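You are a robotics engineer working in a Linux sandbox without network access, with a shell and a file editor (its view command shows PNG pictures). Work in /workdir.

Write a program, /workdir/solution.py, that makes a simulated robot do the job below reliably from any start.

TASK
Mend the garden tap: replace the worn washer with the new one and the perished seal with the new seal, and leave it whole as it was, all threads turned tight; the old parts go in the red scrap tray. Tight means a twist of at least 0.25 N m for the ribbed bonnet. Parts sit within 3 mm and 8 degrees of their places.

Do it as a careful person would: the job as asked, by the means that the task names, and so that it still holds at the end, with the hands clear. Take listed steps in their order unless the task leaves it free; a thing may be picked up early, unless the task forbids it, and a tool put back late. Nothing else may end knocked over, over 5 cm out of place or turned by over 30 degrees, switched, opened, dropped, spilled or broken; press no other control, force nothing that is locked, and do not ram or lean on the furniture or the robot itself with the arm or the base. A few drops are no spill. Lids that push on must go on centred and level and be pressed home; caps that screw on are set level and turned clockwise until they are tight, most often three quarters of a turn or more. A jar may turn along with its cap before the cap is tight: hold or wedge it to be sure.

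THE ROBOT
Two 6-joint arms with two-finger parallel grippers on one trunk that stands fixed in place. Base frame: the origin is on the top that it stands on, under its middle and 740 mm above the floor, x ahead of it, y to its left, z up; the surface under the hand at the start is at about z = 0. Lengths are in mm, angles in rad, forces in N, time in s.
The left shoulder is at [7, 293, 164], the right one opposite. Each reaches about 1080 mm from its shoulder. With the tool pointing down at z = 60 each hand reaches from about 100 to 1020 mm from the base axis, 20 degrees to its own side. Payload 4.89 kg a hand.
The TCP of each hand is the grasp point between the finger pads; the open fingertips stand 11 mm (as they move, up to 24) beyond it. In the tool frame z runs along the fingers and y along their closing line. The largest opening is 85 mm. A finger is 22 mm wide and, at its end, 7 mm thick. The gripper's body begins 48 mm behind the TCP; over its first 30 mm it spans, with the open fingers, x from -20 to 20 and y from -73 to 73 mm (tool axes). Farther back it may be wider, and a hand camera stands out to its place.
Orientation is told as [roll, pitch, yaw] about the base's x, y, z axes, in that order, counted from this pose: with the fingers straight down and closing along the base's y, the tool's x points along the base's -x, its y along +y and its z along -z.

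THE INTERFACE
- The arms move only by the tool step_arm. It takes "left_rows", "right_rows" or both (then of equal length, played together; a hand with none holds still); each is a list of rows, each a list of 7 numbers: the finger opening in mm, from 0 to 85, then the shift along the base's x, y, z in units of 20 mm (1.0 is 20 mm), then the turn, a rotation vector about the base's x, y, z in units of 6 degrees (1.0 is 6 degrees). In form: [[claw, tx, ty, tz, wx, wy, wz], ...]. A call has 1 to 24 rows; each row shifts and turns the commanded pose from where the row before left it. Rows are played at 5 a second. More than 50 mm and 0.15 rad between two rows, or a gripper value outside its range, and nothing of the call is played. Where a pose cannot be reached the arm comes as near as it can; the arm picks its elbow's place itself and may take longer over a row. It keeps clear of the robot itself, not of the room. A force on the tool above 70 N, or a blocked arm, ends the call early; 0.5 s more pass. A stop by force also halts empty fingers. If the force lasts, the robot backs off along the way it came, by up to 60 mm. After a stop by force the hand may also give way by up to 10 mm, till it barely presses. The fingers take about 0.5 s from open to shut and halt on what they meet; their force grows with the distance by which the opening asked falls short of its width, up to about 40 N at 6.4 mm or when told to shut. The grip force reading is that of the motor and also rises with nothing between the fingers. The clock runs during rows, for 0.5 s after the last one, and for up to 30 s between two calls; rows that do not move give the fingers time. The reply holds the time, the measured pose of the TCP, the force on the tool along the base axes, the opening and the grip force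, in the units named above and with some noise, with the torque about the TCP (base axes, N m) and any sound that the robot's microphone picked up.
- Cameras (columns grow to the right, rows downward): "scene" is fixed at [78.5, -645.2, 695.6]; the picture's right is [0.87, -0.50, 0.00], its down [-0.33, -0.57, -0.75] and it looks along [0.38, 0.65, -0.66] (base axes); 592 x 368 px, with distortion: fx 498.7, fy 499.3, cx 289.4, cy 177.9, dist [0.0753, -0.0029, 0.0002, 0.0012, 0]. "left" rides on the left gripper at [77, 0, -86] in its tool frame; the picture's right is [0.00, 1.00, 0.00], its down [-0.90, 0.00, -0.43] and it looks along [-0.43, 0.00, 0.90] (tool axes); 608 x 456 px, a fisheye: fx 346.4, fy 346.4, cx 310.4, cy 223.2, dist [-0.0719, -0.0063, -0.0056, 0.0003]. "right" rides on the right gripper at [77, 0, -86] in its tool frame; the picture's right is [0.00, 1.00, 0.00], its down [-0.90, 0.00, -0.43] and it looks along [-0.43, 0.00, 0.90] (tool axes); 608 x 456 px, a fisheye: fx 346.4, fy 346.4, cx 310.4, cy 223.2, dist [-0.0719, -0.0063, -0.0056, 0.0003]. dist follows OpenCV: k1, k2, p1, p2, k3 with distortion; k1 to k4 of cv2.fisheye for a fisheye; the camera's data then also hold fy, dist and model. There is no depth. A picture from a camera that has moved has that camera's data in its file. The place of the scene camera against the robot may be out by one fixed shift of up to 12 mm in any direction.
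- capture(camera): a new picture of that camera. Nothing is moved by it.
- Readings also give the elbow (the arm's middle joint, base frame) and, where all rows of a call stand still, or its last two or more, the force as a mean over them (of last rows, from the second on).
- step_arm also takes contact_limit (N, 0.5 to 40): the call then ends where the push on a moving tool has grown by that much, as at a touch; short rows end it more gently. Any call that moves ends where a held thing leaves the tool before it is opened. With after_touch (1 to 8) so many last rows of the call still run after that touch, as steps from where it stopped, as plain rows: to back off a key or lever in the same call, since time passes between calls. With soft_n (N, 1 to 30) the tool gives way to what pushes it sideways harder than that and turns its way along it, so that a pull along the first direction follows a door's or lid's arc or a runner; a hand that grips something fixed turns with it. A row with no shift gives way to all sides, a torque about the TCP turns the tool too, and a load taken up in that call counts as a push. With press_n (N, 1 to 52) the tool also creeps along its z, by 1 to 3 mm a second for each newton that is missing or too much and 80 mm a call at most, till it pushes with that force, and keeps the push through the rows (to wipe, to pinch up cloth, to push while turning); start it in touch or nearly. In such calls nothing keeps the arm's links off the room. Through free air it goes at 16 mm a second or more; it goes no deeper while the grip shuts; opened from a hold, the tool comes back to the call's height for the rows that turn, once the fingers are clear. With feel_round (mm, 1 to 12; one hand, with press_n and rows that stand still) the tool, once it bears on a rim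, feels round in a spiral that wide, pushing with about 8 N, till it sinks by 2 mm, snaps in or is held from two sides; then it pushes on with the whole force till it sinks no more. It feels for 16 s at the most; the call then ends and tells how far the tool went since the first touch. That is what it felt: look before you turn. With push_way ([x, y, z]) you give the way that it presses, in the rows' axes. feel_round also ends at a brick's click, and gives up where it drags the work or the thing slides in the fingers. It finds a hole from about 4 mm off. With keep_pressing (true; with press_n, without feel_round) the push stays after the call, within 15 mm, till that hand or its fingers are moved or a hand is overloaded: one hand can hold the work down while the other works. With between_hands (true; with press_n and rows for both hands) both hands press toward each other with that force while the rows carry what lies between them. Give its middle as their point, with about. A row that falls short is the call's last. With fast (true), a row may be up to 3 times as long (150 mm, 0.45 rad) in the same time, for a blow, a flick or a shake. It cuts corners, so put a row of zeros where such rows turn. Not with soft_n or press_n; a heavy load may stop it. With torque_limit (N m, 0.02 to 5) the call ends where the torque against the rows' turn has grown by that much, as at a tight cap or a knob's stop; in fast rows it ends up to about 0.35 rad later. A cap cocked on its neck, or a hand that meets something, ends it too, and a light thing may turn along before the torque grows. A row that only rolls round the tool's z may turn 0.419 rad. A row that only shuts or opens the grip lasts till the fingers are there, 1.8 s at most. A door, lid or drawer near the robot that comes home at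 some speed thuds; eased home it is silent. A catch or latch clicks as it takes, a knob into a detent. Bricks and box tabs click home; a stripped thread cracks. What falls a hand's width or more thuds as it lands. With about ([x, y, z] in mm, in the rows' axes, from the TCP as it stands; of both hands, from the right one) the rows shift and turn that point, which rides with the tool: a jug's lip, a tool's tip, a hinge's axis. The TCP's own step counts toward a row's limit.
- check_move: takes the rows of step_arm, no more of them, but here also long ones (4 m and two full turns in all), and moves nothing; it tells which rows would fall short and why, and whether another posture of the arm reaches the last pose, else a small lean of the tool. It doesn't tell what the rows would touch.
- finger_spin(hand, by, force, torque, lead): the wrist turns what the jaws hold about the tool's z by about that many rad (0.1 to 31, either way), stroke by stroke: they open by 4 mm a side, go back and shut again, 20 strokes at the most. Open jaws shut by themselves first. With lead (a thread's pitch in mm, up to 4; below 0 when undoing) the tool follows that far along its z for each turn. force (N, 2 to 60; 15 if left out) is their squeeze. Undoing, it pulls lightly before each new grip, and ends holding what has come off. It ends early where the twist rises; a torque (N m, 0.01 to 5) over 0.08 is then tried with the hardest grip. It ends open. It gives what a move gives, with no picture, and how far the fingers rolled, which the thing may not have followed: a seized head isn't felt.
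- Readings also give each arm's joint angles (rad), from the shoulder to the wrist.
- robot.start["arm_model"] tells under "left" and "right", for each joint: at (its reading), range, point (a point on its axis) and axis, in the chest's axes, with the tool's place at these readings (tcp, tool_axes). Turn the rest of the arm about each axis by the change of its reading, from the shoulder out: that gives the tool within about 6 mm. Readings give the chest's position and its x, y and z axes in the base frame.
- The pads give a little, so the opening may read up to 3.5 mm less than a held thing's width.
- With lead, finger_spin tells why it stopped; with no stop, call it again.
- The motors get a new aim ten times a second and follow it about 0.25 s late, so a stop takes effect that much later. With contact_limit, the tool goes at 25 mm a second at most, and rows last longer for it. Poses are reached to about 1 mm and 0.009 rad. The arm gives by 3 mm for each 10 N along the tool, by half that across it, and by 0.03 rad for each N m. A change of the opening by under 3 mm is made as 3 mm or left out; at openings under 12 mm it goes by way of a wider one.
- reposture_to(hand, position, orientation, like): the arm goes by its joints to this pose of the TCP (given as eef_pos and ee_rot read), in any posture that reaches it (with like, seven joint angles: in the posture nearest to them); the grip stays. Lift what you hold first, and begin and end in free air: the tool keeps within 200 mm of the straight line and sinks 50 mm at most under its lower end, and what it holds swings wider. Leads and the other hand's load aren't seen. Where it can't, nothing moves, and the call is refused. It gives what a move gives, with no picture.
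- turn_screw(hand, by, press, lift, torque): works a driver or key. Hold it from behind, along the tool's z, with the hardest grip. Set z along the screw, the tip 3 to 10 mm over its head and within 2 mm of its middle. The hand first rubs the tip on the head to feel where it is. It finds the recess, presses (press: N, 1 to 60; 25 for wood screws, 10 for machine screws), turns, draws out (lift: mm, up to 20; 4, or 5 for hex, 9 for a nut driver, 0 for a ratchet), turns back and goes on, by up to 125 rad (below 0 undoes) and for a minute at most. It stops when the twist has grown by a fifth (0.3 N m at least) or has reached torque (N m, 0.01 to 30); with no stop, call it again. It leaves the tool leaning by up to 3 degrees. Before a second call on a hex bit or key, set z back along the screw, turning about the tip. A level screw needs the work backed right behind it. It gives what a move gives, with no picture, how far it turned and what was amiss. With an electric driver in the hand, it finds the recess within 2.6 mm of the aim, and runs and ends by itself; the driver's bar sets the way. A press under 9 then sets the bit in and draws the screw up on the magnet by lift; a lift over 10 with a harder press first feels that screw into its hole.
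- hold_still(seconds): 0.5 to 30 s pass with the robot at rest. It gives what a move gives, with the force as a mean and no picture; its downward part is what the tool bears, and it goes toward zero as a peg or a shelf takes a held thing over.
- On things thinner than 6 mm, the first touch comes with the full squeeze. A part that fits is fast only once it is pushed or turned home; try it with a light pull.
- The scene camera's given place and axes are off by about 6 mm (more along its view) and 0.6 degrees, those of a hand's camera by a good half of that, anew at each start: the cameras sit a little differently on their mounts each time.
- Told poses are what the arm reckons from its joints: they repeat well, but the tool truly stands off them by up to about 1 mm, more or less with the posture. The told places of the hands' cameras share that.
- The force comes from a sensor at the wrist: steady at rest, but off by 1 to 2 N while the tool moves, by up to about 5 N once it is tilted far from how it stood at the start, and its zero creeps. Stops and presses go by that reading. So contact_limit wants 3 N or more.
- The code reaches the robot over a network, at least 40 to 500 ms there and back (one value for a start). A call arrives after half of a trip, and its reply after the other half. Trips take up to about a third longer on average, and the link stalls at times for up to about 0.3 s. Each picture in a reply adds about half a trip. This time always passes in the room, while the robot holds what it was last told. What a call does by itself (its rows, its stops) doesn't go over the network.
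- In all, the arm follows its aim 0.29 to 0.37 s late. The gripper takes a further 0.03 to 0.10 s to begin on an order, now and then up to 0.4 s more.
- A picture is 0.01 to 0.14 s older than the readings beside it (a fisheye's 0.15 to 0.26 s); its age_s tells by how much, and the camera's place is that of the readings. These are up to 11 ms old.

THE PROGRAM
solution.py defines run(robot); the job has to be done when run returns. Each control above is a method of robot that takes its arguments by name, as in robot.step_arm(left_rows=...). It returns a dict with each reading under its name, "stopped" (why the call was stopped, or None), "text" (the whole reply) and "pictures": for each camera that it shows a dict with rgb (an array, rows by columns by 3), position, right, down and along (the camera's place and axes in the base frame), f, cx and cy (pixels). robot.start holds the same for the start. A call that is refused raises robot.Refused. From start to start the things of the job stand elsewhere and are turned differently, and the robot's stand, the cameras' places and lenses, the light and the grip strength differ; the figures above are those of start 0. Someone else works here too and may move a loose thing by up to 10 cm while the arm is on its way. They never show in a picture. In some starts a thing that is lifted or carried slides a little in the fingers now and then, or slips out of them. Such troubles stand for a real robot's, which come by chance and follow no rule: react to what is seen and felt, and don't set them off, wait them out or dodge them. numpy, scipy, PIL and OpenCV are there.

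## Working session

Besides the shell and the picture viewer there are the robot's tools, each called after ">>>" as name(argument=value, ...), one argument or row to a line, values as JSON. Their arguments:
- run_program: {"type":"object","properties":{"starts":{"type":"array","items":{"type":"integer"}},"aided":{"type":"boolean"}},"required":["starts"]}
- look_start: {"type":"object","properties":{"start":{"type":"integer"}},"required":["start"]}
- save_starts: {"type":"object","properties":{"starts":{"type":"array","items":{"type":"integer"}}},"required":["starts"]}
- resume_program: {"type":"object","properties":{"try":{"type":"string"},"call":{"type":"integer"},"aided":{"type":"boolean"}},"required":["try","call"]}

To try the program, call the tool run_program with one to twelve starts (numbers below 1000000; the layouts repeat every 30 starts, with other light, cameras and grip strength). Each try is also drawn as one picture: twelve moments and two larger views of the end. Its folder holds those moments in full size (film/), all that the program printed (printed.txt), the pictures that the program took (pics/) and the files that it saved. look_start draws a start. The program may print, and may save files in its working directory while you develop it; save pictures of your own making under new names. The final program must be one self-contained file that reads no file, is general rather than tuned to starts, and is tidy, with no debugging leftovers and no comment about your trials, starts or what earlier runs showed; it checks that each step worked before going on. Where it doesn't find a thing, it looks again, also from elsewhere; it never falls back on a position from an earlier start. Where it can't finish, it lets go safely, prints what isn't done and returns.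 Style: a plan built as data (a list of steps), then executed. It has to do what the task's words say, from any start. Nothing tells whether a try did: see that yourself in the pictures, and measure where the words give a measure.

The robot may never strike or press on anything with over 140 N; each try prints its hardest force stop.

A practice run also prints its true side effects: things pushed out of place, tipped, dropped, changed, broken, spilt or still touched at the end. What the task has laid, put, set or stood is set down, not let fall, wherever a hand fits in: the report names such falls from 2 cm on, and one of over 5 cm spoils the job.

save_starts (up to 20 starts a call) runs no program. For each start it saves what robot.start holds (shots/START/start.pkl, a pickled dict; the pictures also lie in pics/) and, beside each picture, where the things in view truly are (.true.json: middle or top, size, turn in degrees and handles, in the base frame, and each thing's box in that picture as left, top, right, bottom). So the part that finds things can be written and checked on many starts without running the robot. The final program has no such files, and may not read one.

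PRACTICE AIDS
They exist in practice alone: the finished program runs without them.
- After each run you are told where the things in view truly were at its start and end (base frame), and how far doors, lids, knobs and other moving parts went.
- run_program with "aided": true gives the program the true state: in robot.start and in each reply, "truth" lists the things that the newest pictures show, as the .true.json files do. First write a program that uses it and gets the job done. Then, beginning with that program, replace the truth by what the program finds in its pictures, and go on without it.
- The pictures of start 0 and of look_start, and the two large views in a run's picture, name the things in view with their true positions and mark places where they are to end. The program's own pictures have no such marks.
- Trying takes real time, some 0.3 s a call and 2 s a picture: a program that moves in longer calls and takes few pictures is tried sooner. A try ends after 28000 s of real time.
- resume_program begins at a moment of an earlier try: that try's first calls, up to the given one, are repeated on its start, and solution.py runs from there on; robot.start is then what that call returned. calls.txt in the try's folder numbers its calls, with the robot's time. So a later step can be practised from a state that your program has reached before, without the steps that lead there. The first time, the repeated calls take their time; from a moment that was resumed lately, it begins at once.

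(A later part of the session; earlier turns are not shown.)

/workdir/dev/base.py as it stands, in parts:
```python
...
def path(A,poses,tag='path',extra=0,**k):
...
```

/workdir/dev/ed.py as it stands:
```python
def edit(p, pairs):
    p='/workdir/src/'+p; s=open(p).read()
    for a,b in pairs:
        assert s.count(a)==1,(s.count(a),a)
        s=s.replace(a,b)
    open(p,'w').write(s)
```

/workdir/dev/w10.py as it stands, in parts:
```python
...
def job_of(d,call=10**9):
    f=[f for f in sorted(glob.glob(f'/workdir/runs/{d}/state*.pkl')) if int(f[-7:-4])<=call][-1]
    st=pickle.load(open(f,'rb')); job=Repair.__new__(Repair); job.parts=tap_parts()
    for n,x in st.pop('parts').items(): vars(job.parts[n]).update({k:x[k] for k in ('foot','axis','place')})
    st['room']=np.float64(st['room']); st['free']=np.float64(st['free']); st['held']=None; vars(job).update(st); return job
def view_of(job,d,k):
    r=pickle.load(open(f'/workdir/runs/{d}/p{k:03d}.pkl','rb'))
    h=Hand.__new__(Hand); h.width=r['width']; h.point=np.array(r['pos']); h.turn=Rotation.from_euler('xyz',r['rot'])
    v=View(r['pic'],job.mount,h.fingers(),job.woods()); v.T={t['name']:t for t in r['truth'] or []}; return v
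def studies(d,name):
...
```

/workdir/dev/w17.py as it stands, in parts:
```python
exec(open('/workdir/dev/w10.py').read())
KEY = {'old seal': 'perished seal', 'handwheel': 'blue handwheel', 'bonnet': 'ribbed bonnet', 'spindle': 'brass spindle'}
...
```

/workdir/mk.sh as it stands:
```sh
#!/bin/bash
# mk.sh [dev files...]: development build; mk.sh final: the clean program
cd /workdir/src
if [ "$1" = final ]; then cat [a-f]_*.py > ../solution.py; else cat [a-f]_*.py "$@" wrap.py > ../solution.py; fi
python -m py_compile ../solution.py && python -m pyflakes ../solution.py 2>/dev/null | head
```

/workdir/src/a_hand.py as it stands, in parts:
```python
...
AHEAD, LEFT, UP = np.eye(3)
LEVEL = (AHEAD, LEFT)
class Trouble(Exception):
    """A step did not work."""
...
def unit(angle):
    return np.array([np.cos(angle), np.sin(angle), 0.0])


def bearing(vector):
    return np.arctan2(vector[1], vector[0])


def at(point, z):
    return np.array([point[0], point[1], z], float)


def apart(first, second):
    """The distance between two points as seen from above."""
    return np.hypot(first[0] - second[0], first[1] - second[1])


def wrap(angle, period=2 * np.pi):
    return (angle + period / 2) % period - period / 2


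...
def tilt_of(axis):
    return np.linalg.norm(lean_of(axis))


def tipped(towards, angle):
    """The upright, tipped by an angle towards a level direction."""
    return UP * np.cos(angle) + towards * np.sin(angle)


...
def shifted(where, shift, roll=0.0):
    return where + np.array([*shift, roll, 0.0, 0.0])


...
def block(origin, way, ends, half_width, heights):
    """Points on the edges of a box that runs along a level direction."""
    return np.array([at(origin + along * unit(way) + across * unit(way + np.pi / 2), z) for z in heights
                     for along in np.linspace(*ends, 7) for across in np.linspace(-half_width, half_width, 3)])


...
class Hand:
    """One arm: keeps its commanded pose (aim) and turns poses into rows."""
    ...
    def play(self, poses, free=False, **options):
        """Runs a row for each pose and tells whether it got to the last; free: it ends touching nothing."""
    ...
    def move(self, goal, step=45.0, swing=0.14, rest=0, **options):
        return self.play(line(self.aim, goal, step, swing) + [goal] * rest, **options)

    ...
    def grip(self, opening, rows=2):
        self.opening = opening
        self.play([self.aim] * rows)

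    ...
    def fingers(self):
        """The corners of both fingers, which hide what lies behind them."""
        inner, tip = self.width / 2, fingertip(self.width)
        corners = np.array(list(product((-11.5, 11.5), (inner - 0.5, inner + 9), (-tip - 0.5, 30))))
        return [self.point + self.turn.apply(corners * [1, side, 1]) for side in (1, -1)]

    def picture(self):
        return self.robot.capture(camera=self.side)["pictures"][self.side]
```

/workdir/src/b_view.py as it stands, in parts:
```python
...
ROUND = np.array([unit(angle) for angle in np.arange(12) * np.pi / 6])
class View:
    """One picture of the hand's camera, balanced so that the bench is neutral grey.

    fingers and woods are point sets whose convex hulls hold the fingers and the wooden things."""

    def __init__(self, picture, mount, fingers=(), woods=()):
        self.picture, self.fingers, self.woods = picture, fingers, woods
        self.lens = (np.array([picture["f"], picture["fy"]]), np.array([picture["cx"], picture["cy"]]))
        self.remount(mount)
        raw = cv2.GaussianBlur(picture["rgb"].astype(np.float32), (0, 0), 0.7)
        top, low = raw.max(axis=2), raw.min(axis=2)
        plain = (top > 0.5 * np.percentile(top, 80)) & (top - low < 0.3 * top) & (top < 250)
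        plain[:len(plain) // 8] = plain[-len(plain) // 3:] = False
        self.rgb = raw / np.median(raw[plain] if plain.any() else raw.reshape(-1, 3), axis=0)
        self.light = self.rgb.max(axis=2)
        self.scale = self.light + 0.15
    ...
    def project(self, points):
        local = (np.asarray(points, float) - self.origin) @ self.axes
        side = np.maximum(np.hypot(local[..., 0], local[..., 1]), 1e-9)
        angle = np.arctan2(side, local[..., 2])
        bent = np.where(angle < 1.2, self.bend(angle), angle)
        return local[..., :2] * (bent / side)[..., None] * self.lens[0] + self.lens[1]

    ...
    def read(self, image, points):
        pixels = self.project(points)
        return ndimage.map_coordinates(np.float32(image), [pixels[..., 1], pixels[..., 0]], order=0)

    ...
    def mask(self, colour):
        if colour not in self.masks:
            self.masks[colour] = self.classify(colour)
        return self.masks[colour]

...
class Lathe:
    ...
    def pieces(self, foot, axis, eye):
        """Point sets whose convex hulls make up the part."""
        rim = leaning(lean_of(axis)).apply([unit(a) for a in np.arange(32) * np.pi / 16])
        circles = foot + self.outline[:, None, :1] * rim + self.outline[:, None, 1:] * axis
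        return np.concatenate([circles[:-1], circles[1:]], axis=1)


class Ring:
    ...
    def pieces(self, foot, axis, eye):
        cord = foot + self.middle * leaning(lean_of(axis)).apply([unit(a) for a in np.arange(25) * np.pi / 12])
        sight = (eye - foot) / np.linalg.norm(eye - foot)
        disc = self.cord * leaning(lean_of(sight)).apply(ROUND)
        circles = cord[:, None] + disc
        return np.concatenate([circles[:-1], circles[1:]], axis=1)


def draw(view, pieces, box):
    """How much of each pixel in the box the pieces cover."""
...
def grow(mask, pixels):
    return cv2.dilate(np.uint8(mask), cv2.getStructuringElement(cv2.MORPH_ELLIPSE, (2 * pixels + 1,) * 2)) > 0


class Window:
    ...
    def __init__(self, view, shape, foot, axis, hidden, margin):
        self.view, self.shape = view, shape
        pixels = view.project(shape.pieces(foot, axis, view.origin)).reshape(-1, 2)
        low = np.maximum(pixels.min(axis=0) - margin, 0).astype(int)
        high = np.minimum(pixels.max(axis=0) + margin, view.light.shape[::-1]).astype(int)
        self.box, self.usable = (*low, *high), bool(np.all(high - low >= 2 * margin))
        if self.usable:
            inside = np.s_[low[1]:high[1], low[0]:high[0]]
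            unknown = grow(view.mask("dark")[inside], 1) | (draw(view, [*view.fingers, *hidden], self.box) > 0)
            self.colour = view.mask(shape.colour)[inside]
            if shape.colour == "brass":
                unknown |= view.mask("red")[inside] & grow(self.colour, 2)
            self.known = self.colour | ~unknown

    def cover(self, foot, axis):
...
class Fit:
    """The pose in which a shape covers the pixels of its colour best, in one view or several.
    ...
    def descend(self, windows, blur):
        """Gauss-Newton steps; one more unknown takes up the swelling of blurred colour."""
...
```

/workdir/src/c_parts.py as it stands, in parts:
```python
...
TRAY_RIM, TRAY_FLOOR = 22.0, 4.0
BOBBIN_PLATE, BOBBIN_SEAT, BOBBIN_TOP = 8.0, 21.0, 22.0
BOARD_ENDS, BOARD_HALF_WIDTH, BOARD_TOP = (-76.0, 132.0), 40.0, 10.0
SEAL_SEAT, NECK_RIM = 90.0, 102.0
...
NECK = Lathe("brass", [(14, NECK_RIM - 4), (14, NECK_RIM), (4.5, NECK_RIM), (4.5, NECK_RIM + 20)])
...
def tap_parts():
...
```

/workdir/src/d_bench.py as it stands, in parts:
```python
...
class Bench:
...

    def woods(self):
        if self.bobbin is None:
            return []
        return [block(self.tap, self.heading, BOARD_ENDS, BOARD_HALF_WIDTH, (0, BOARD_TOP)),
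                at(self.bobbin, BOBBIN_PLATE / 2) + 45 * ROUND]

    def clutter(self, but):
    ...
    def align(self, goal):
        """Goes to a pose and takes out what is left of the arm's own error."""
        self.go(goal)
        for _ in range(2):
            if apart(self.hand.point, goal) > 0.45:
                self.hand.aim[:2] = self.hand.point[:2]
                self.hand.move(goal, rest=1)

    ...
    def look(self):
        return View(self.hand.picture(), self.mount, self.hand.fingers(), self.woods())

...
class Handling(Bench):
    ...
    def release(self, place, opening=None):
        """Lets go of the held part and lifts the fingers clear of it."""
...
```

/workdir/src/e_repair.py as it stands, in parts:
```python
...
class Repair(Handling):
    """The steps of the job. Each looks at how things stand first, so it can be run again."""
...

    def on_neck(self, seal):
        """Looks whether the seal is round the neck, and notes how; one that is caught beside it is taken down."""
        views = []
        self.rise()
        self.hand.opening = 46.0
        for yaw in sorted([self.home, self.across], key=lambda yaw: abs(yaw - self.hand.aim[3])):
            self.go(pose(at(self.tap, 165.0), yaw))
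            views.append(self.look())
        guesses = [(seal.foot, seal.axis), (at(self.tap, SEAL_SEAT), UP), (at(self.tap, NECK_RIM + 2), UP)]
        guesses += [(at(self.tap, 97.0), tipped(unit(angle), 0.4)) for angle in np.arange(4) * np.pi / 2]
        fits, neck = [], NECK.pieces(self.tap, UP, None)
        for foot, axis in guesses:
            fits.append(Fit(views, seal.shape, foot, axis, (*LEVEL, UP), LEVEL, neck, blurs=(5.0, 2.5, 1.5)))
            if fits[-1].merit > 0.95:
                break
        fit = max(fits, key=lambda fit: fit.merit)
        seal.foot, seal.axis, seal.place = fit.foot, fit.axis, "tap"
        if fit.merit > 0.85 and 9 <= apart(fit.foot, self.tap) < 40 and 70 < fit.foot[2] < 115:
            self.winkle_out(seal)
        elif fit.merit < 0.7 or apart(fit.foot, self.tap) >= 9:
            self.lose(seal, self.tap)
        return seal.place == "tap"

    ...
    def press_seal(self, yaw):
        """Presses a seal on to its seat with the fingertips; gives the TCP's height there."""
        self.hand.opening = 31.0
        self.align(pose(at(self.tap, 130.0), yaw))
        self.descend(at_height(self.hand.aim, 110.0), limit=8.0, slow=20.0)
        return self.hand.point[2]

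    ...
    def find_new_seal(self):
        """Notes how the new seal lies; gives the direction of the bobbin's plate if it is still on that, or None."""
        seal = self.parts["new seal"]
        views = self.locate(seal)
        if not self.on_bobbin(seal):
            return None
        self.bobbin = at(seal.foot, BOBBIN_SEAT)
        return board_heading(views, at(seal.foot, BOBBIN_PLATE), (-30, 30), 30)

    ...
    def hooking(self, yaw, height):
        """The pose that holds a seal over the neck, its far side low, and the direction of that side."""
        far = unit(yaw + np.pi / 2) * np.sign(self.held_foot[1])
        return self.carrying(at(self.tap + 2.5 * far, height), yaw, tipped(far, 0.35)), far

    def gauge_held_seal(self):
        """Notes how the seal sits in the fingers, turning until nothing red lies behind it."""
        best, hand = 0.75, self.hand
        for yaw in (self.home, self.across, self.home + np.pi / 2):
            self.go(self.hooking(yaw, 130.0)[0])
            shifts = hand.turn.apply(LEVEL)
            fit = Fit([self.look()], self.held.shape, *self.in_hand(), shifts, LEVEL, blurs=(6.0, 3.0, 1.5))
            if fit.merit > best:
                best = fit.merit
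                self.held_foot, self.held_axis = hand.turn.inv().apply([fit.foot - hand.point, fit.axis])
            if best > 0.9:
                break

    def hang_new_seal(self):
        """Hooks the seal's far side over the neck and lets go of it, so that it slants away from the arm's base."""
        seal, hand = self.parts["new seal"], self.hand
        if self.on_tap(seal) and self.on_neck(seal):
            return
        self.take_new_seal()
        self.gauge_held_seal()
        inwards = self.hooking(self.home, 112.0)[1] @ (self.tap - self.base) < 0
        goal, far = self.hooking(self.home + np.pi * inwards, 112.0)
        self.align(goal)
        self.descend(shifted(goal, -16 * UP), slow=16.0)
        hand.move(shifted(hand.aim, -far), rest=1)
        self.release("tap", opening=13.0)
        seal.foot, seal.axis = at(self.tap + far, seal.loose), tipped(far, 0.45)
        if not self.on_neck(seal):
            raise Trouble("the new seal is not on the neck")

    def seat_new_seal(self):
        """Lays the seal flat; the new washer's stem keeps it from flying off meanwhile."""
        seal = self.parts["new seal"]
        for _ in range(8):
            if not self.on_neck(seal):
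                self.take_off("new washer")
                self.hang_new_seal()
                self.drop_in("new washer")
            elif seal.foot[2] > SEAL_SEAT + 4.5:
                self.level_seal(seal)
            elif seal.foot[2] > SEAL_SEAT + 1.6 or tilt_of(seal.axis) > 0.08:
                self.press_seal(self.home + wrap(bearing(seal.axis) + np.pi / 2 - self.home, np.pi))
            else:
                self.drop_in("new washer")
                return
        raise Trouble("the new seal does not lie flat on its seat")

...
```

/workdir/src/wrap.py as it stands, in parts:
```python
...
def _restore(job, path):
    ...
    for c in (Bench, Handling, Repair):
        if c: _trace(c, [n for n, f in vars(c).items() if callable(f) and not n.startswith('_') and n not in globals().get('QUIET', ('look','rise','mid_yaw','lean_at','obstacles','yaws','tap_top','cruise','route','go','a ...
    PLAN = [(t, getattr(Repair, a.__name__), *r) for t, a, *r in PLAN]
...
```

```bash
cd /workdir; cat > /tmp/e1.py <<'EOF'
import sys; sys.path.insert(0,'/workdir/dev')
from ed import edit
edit('e_repair.py', [('''        goal, far = self.hooking(self.home + np.pi * inwards, 112.0)
        self.align(goal)
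        self.descend(shifted(goal, -16 * UP), slow=16.0)
        hand.move(shifted(hand.aim, -far), rest=1)
        self.release("tap", opening=13.0)
        seal.foot, seal.axis = at(self.tap + far, seal.loose), tipped(far, 0.45)
''','''        goal, far = self.hooking(self.home + np.pi * inwards, 112.0)
        for twist in (0.0, 0.25, 0.35, 0.35):
            self.align(goal)
            self.descend(shifted(goal, -16 * UP), slow=16.0)
            hand.move(shifted(hand.aim, -far), rest=1)
            if self.shakes_off(twist):
                break
        seal.foot, seal.axis = at(self.tap + far, seal.loose), tipped(far, 0.45)
'''),
('''    def hang_new_seal(self):
''','''    def shakes_off(self, twist):
        """Lets go of a seal on the neck, twisting the fingers; if it stays wedged on one, it is held again."""
        seal, hand = self.held, self.hand
        if twist:
            hand.grip(13.0)
            hand.play([shifted(hand.aim, 0 * UP, twist * share) for share in (0.5, 1, 1, 0, -1, -1, 0)])
        self.release("tap", opening=13.0)
        hand.grip(0.0)
        if hand.width > 2.5:
            self.held, seal.place = seal, "hand"
        return self.held is None

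    def hang_new_seal(self):
'''),
('''        if not self.on_neck(seal):
            raise Trouble("the new seal is not on the neck")
''','''        if self.held or not self.on_neck(seal):
            raise Trouble("the new seal is not on the neck")
'''),
('''        seal = self.parts["new seal"]
        for _ in range(8):
            if not self.on_neck(seal):
''','''        seal, slack = self.parts["new seal"], 1.0
        for _ in range(8):
            if not self.on_neck(seal):
'''),
('''            elif seal.foot[2] > SEAL_SEAT + 1.6 or tilt_of(seal.axis) > 0.08:
                self.press_seal(self.home + wrap(bearing(seal.axis) + np.pi / 2 - self.home, np.pi))
''','''            elif seal.foot[2] > SEAL_SEAT + 1.6 * slack or tilt_of(seal.axis) > 0.08 * slack:
                self.press_seal(self.home + wrap(bearing(seal.axis) + np.pi / 2 - self.home, np.pi))
                slack = min(slack + 0.3, 1.6)
'''),
])
edit('b_view.py', [('''    fingers and woods are point sets whose convex hulls hold the fingers and the wooden things."""

    def __init__(self, picture, mount, fingers=(), woods=()):
        self.picture, self.fingers, self.woods = picture, fingers, woods
''','''    fingers, woods and reds are point sets whose convex hulls hold the fingers, the wooden things and the tray."""

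    def __init__(self, picture, mount, fingers, woods, reds):
        self.picture, self.fingers, self.woods, self.reds = picture, fingers, woods, reds
'''),
('''            self.known = self.colour | ~unknown
''','''            if shape.colour == "red":
                tray = grow(draw(view, view.reds, self.box) > 0, 3)
                self.colour, unknown = self.colour & ~tray, unknown | tray
            self.known = self.colour | ~unknown
'''),
])
edit('d_bench.py', [('''    def woods(self):
        if self.bobbin is None:
            return []
        return [block(self.tap, self.heading, BOARD_ENDS, BOARD_HALF_WIDTH, (0, BOARD_TOP)),
                at(self.bobbin, BOBBIN_PLATE / 2) + 45 * ROUND]
''','''    def backdrops(self):
        """Pieces that hold the wooden things, and the tray."""
        if self.bobbin is None:
            return [], []
        board = block(self.tap, self.heading, BOARD_ENDS, BOARD_HALF_WIDTH, (0, BOARD_TOP))
        tray = block(self.tray, self.tray_way, (-66, 66), 46, (0, TRAY_RIM))
        return [board, at(self.bobbin, BOBBIN_PLATE / 2) + 45 * ROUND], [tray]
'''),
('self.hand.fingers(), self.woods())','self.hand.fingers(), *self.backdrops())'),
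])
EOF
python /tmp/e1.py; sed -i "s/'woods'/'backdrops'/" src/wrap.py; sed -i 's/job.woods()/*job.backdrops()/' dev/w10.py
cat > dev/w18.py <<'EOF'
exec(open('/workdir/dev/w10.py').read())
for d,pairs in [('066_start329',[(31,32),(37,38),(39,40),(41,42),(45,46)]),('066_start320',[(54,55),(59,60)])]:
  for ks in pairs:
    job=job_of(d); vs=[view_of(job,d,k) for k in ks]; t=next((v.T['new seal'] for v in vs if 'new seal' in v.T),None); seal=job.parts['new seal']
    out=[]
    for foot,axis in [(at(job.tap,90),UP),(at(job.tap,98),tipped(unit(2.0),0.4)),(at(job.tap,98),tipped(unit(0.0),0.4))]:
        f=Fit(vs,seal.shape,foot,axis,(*LEVEL,UP),LEVEL,NECK.pieces(job.tap,UP,None),blurs=(5.,2.5,1.5)); out.append(f)
    f=max(out,key=lambda f:f.merit)
    print(d,ks,f.foot,round(np.degrees(f.tilt)),round(np.degrees(bearing(f.axis))),f'{f.score:.2f} {f.alone:.2f} {f.seen:.2f}',t and (t['centre'],t['tilt']))
EOF
python dev/w18.py; grep -n STATE runs/066_start320/log.txt | head -9; grep -n STATE runs/060_start215/log.txt | head -9; awk '/> hang_new_seal/{f=1} f' runs/060_start215/log.txt | grep -m1 -B12 "release \['tap" | cut -c1-150
```

```text
066_start329 (31, 32) [ 217.7 -147.7  101.4] 26 105 1.00 1.00 0.69 ([218.0, -149.0, 98.0], 25)
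066_start329 (37, 38) [ 218.8 -148.9  100.8] 27 10 0.98 0.99 0.61 ([219.0, -149.0, 98.0], 28)
066_start329 (39, 40) [ 217.6 -149.9   90.9] 6 -107 0.99 1.00 0.56 ([218.0, -151.0, 90.0], 0)
066_start329 (41, 42) [ 217.9 -149.7   90.9] 5 -90 0.99 1.00 0.56 ([218.0, -150.0, 90.0], 0)
066_start329 (45, 46) [ 217.6 -149.6   91.1] 7 -99 0.99 0.99 0.57 ([218.0, -150.0, 90.0], 0)
066_start320 (54, 55) [268.2 -50.   98.7] 29 -10 0.99 1.00 0.73 ([269.0, -50.0, 98.0], 154)
066_start320 (59, 60) [268.1 -50.2  90.5] 1 67 0.98 1.00 0.66 None
5:STATE after stow_left_arm call 3
32:STATE after survey call 27
59:STATE after take_off call 41
118:STATE after unscrew_bonnet call 86
143:STATE after take_off call 98
206:STATE after raise_new_seal call 132
245:STATE after scrap_worn_washer call 149
296:STATE after scrap_old_seal call 182
495:STATE after hang_new_seal call 304
5:STATE after stow_left_arm call 3
32:STATE after survey call 27
58:STATE after take_off call 40
138:STATE after take_off call 94
139:STATE after unscrew_bonnet call 94
166:STATE after take_off call 108
228:STATE after raise_new_seal call 140
295:STATE after scrap_worn_washer call 174
364:STATE after scrap_old_seal call 215
> grasp ['new seal'] 
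  #253 step2 t492 [218.6, -245.8, 46.5] [-0.075, -0.072, -1.481] F [-0.6, 0.6, 1.3] Tz 0.03 w 8.0  
< grasp True
  #254 step5 t494 [218.1, -245.7, 70.9] [-0.077, -0.072, -1.482] F [-1.2, 0.3, -0.2] Tz 0.01 w 7.7  
< take_by_wall True
> gauge_held_seal [] 
  #255 step15 t498 [266.7, -86.3, 153.8] [-0.078, -0.08, -0.026] F [-0.1, -0.4, -0.3] Tz 0.0 w 7.7  
  #256 PIC 36 newwash[347,-120,16] newseal[268,-103,128]/15 spindle[348,-209,30] bonnet[360,-36,19] handwhe[167,-68,11] worwash[275,105,20] perseal[28
   HELD (array([ 268.01, -103.33,  129.99]), array([ 0.  , -0.23,  0.97])) [sc 0.99 al 1.00 seen 0.81 ov 0.88]
  #257 step2 t500 [266.6, -88.6, 136.9] [0.038, -0.079, -0.028] F [-0.7, 0.0, -0.6] Tz 0.0 w 7.7  
  #258 step12 t503 [266.3, -88.7, 127.5] [0.036, -0.078, -0.028] F [-0.6, -0.1, 0.4] Tz -0.01 w 7.7 {'contact_limit': 3.0} ['stopped in row 11 (right 
  #259 step2 t505 [266.8, -87.6, 127.6] [0.036, -0.078, -0.028] F [-0.8, 0.7, 0.7] Tz -0.02 w 7.7  
> release ['tap'] {'opening': 13.0}
```

```bash
cd /workdir; cat > dev/w19.py <<'EOF'
exec(open('/workdir/dev/w10.py').read())
tiles=[]
for d,pairs in [('066_start329',[(31,32),(39,40)]),('066_start320',[(59,60)])]:
  for ks in pairs:
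    job=job_of(d); vs=[view_of(job,d,k) for k in ks]; seal=job.parts['new seal']; print(job.mount[:3],np.degrees(job.mount[3:]),job.tap)
    out=[Fit(vs,seal.shape,foot,axis,(*LEVEL,UP),LEVEL,NECK.pieces(job.tap,UP,None),blurs=(5.,2.5,1.5)) for foot,axis in [(at(job.tap,90),UP),(at(job.tap,98),tipped(unit(2.0),0.4))]]
    f=max(out,key=lambda f:f.merit)
    for v in vs:
        u=v.project(at(job.tap,95)).astype(int); R=62; sl=np.s_[u[1]-R:u[1]+R,u[0]-R:u[0]+R]
        full=(0,0,608,456)
        m=np.dstack([v.mask('red')*255,draw(v,seal.shape.pieces(f.foot,f.axis,v.origin),full)*160,draw(v,NECK.pieces(job.tap,UP,None),full)*200]).astype(np.uint8)
        tiles.append(cv2.resize(np.vstack([v.picture['rgb'][sl],m[sl]]),None,fx=1.7,fy=1.7))
cv2.imwrite('/workdir/v/a.png',np.hstack(tiles)[...,::-1])
EOF
python dev/w19.py
```

```text
[ 2.5 -1.2 -4.5] [-0.1 -0.1 -0. ] [ 217.5 -149.4    0. ]
[ 2.5 -1.2 -4.5] [-0.1 -0.1 -0. ] [ 217.5 -149.4    0. ]
[ 2.1 -0.7 -8.4] [ 0.2  0.2 -0.1] [266.9 -49.7   0. ]
```

View /workdir/v/a.png

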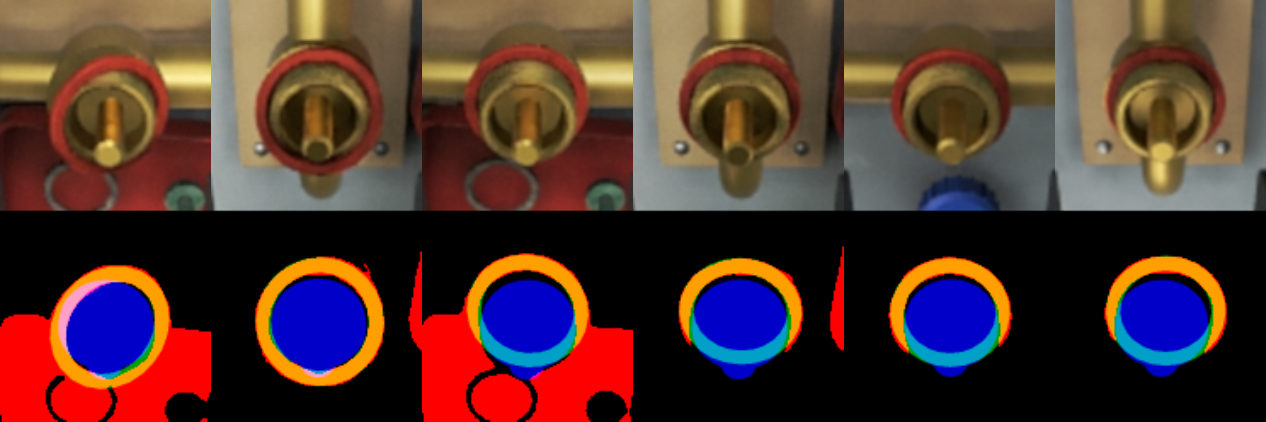

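```bash
cd /workdir; cat > /tmp/e1.py <<'EOF'
import sys; sys.path.insert(0,'/workdir/dev')
from ed import edit
edit('e_repair.py', [('''    def on_neck(self, seal):
''','''    def sides(self):
        """Three yaws for looking at the neck; one that has the red tray behind it comes last."""
        yaws = [self.home, self.across, self.home + np.pi / 2]
        return sorted(yaws, key=lambda yaw: apart(self.tap + 60 * unit(yaw), self.tray) < 75)

    def on_neck(self, seal):
'''),
('for yaw in sorted([self.home, self.across], key','for yaw in sorted(self.sides()[:2], key'),
('for yaw in (self.home, self.across, self.home + np.pi / 2):','for yaw in self.sides():'),
('"""Notes how the seal sits in the fingers, turning until nothing red lies behind it."""','"""Notes how the seal sits in the fingers, turning until it shows clearly."""'),
])
EOF
python /tmp/e1.py; sed -i "s/'standing'/'standing','sides'/" src/wrap.py
cat > src/x6.py <<'EOF'
import os
CASES = {320: ('066', 182), 215: ('060', 215)}
def dev_run(robot):
    s = int(os.getcwd().split('start')[-1]); run_, call = CASES[s]
    job = Repair.__new__(Repair); job.robot = robot; job.hand = hand = Hand(robot, 'right'); job.parts = tap_parts()
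    aim = job.hand.aim.copy()
    _restore(job, f'/workdir/runs/{run_}_start{s}/state{call:03d}.pkl')
    job.base = np.array([60., -420., 0.]); hand.aim = aim; hand.opening = 0.0; job.balked = []
    seal = job.held = job.parts['new seal']; seal.place = 'hand'
    far = at(job.tap - hand.point, 0.0); far /= np.linalg.norm(far)
    job.held_foot, job.held_axis = hand.turn.inv().apply([14 * far - 22 * UP, tipped(far, 0.35)])
    goal = shifted(hand.aim, 9 * UP + far)
    for twist in (0.0, 0.25, 0.35, 0.35):
        if twist:
            job.align(goal); job.descend(shifted(goal, -16 * UP), slow=16.0); hand.move(shifted(hand.aim, -far), rest=1)
        ok = job.shakes_off(twist); print(twist, ok, hand.width)
        if ok: break
    seal.foot, seal.axis = at(job.tap + far, seal.loose), tipped(far, 0.45)
    print(job.held, job.on_neck(seal), seal.foot, seal.axis)
EOF
./mk.sh x6.py
```

```text
(no output)
```

>>> resume_program(
  try="066_start320",
  call=206,
  aided=true,
)

```text
start 320: the program ran to its end; ended at 357 s after 13 calls; force stops 0; side effects: none; picture: runs/067_start320/film.png
truly, at the start (base frame, mm): new washer middle [369.0, -137.0, 16.0], turned 108.0 degrees; new seal middle [223.0, -263.0, 21.0], turned -81.0 degrees; ribbed bonnet middle [268.0, -50.0, 110.0], turned -90.0 degrees; blue handwheel middle [268.0, -50.0, 152.0], turned -90.0 degrees; perished seal middle [268.0, -50.0, 90.0], turned -90.0 degrees; tap scrap top [288.0, 200.0, 4.0], turned -90.0 degrees; garden tap leaflet middle [615.0, -89.0, 133.0], turned -84.0 degrees; lid middle [678.0, 430.0, 153.0], turned -90.0 degrees
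truly, at the end (base frame, mm): new washer middle [369.0, -137.0, 16.0], turned 108.0 degrees; new seal middle [269.0, -51.0, 98.0], turned 89.0 degrees; brass spindle middle [177.0, -117.0, 30.0], turned -1.0 degrees; ribbed bonnet middle [165.0, -28.0, 19.0], turned 130.0 degrees; blue handwheel middle [373.0, -47.0, 11.0], turned 60.0 degrees; worn washer middle [287.0, 231.0, 20.0], turned -30.0 degrees; perished seal middle [289.0, 174.0, 6.0], turned 60.0 degrees; tap scrap top [288.0, 200.0, 4.0], turned -90.0 degrees; single bobbin block middle [223.0, -261.0, 11.0], turned -80.0 degrees; red scrap tray middle [288.0, 200.0, 11.0], turned -90.0 degrees; garden tap leaflet middle [615.0, -89.0, 133.0], turned -84.0 degrees
0.0 False 7.6
0.25 True 0.0
File "solution.py", line 1838, in run
    try: _run(Proxy(robot))
         ~~~~^^^^^^^^^^^^^^
  File "solution.py", line 1758, in dev_run
    print(job.held, job.on_neck(seal), seal.foot, seal.axis)
                    ~~~~~~~~~~~^^^^^^
  File "solution.py", line 1818, in g
    try: r = _f(self, *a, **k)
             ~~^^^^^^^^^^^^^^^
  File "solution.py", line 1373, in on_neck
    self.go(pose(at(self.tap, 165.0), yaw))
    ~~~~~~~^^^^^^^^^^^^^^^^^^^^^^^^^^^^^^^^
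  File "solution.py", line 825, in go
    raise Trouble("the arm did not get there")
<run_path>.Trouble: the arm did not get there
```

>>> resume_program(
  try="060_start215",
  call=259,
  aided=true,
)

```text
start 215: the program ran to its end; ended at 531 s after 16 calls; force stops 0; side effects: tap washer worn was dropped, not set down; picture: runs/068_start215/film.png
truly, at the start (base frame, mm): new washer middle [347.0, -120.0, 16.0], turned 162.0 degrees; new seal middle [209.0, -248.0, 21.0], turned -114.0 degrees; brass spindle middle [268.0, -100.0, 125.0], turned -90.0 degrees; ribbed bonnet middle [268.0, -100.0, 110.0], turned -90.0 degrees; blue handwheel middle [268.0, -100.0, 152.0], turned -90.0 degrees; perished seal middle [268.0, -100.0, 90.0], turned -90.0 degrees; tap scrap top [288.0, 150.0, 4.0], turned -90.0 degrees; garden tap leaflet middle [566.0, -129.0, 133.0], turned -107.0 degrees; lid middle [678.0, 380.0, 153.0], turned -90.0 degrees; penetrating oil can middle [678.0, 380.0, 81.0], turned -90.0 degrees; red scrap tray middle [288.0, 150.0, 11.0], turned -90.0 degrees
truly, at the end (base frame, mm): new washer middle [347.0, -120.0, 16.0], turned 162.0 degrees; new seal middle [268.0, -101.0, 98.0], turned -25.0 degrees; brass spindle middle [348.0, -209.0, 30.0], turned 0.0 degrees; ribbed bonnet middle [360.0, -36.0, 19.0], turned 21.0 degrees; blue handwheel middle [167.0, -68.0, 11.0], turned 0.0 degrees; worn washer middle [275.0, 105.0, 20.0], turned -18.0 degrees; perished seal middle [288.0, 123.0, 9.0], turned 47.0 degrees; tap scrap top [288.0, 150.0, 4.0], turned -90.0 degrees; single bobbin block middle [208.0, -247.0, 11.0], turned -114.0 degrees; red scrap tray middle [288.0, 150.0, 11.0], turned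 -90.0 degrees; garden tap leaflet middle [566.0, -129.0, 133.0], turned -107.0 degrees
0.0 False 7.7
0.25 True 0.0
None True [ 268.59 -101.59   99.92] [ 0.1  -0.45  0.89]
```

```bash
cd /workdir; cut -c1-220 runs/067_start320/log.txt | tail -22 | grep -v -e '^  File' -e '~~'; grep DROP runs/060_start215/log.txt
```

```text
< shakes_off True
> on_neck ['new seal'] 
  #12 step1 t355 [265.9, -60.7, 155.8] [0.078, 0.029, -3.129] F [-0.4, 0.1, 0.0] Tz -0.01 w 0.0  
  #13 step13 t357 [265.7, -55.0, 159.5] [0.049, -0.018, -2.461] F [0.2, -0.2, 0.1] Tz -0.01 w 46.4  ['right hand out of reach, approached as far as the arm can: row 6 (row 6: joint 6 at its end (1 is at the shoul']
<! on_neck Trouble('the arm did not get there') 
Traceback (most recent call last):
<run_path>.Trouble: the arm did not get there

DROP bonnet [267.6, -99.9, 159.1]
DROP worn washer [290.0, 178.3, 178.4]
DROP new seal [219.7, -246.3, 71.5]
```

```bash
cd /workdir; ./mk.sh
```

```text
(no output)
```

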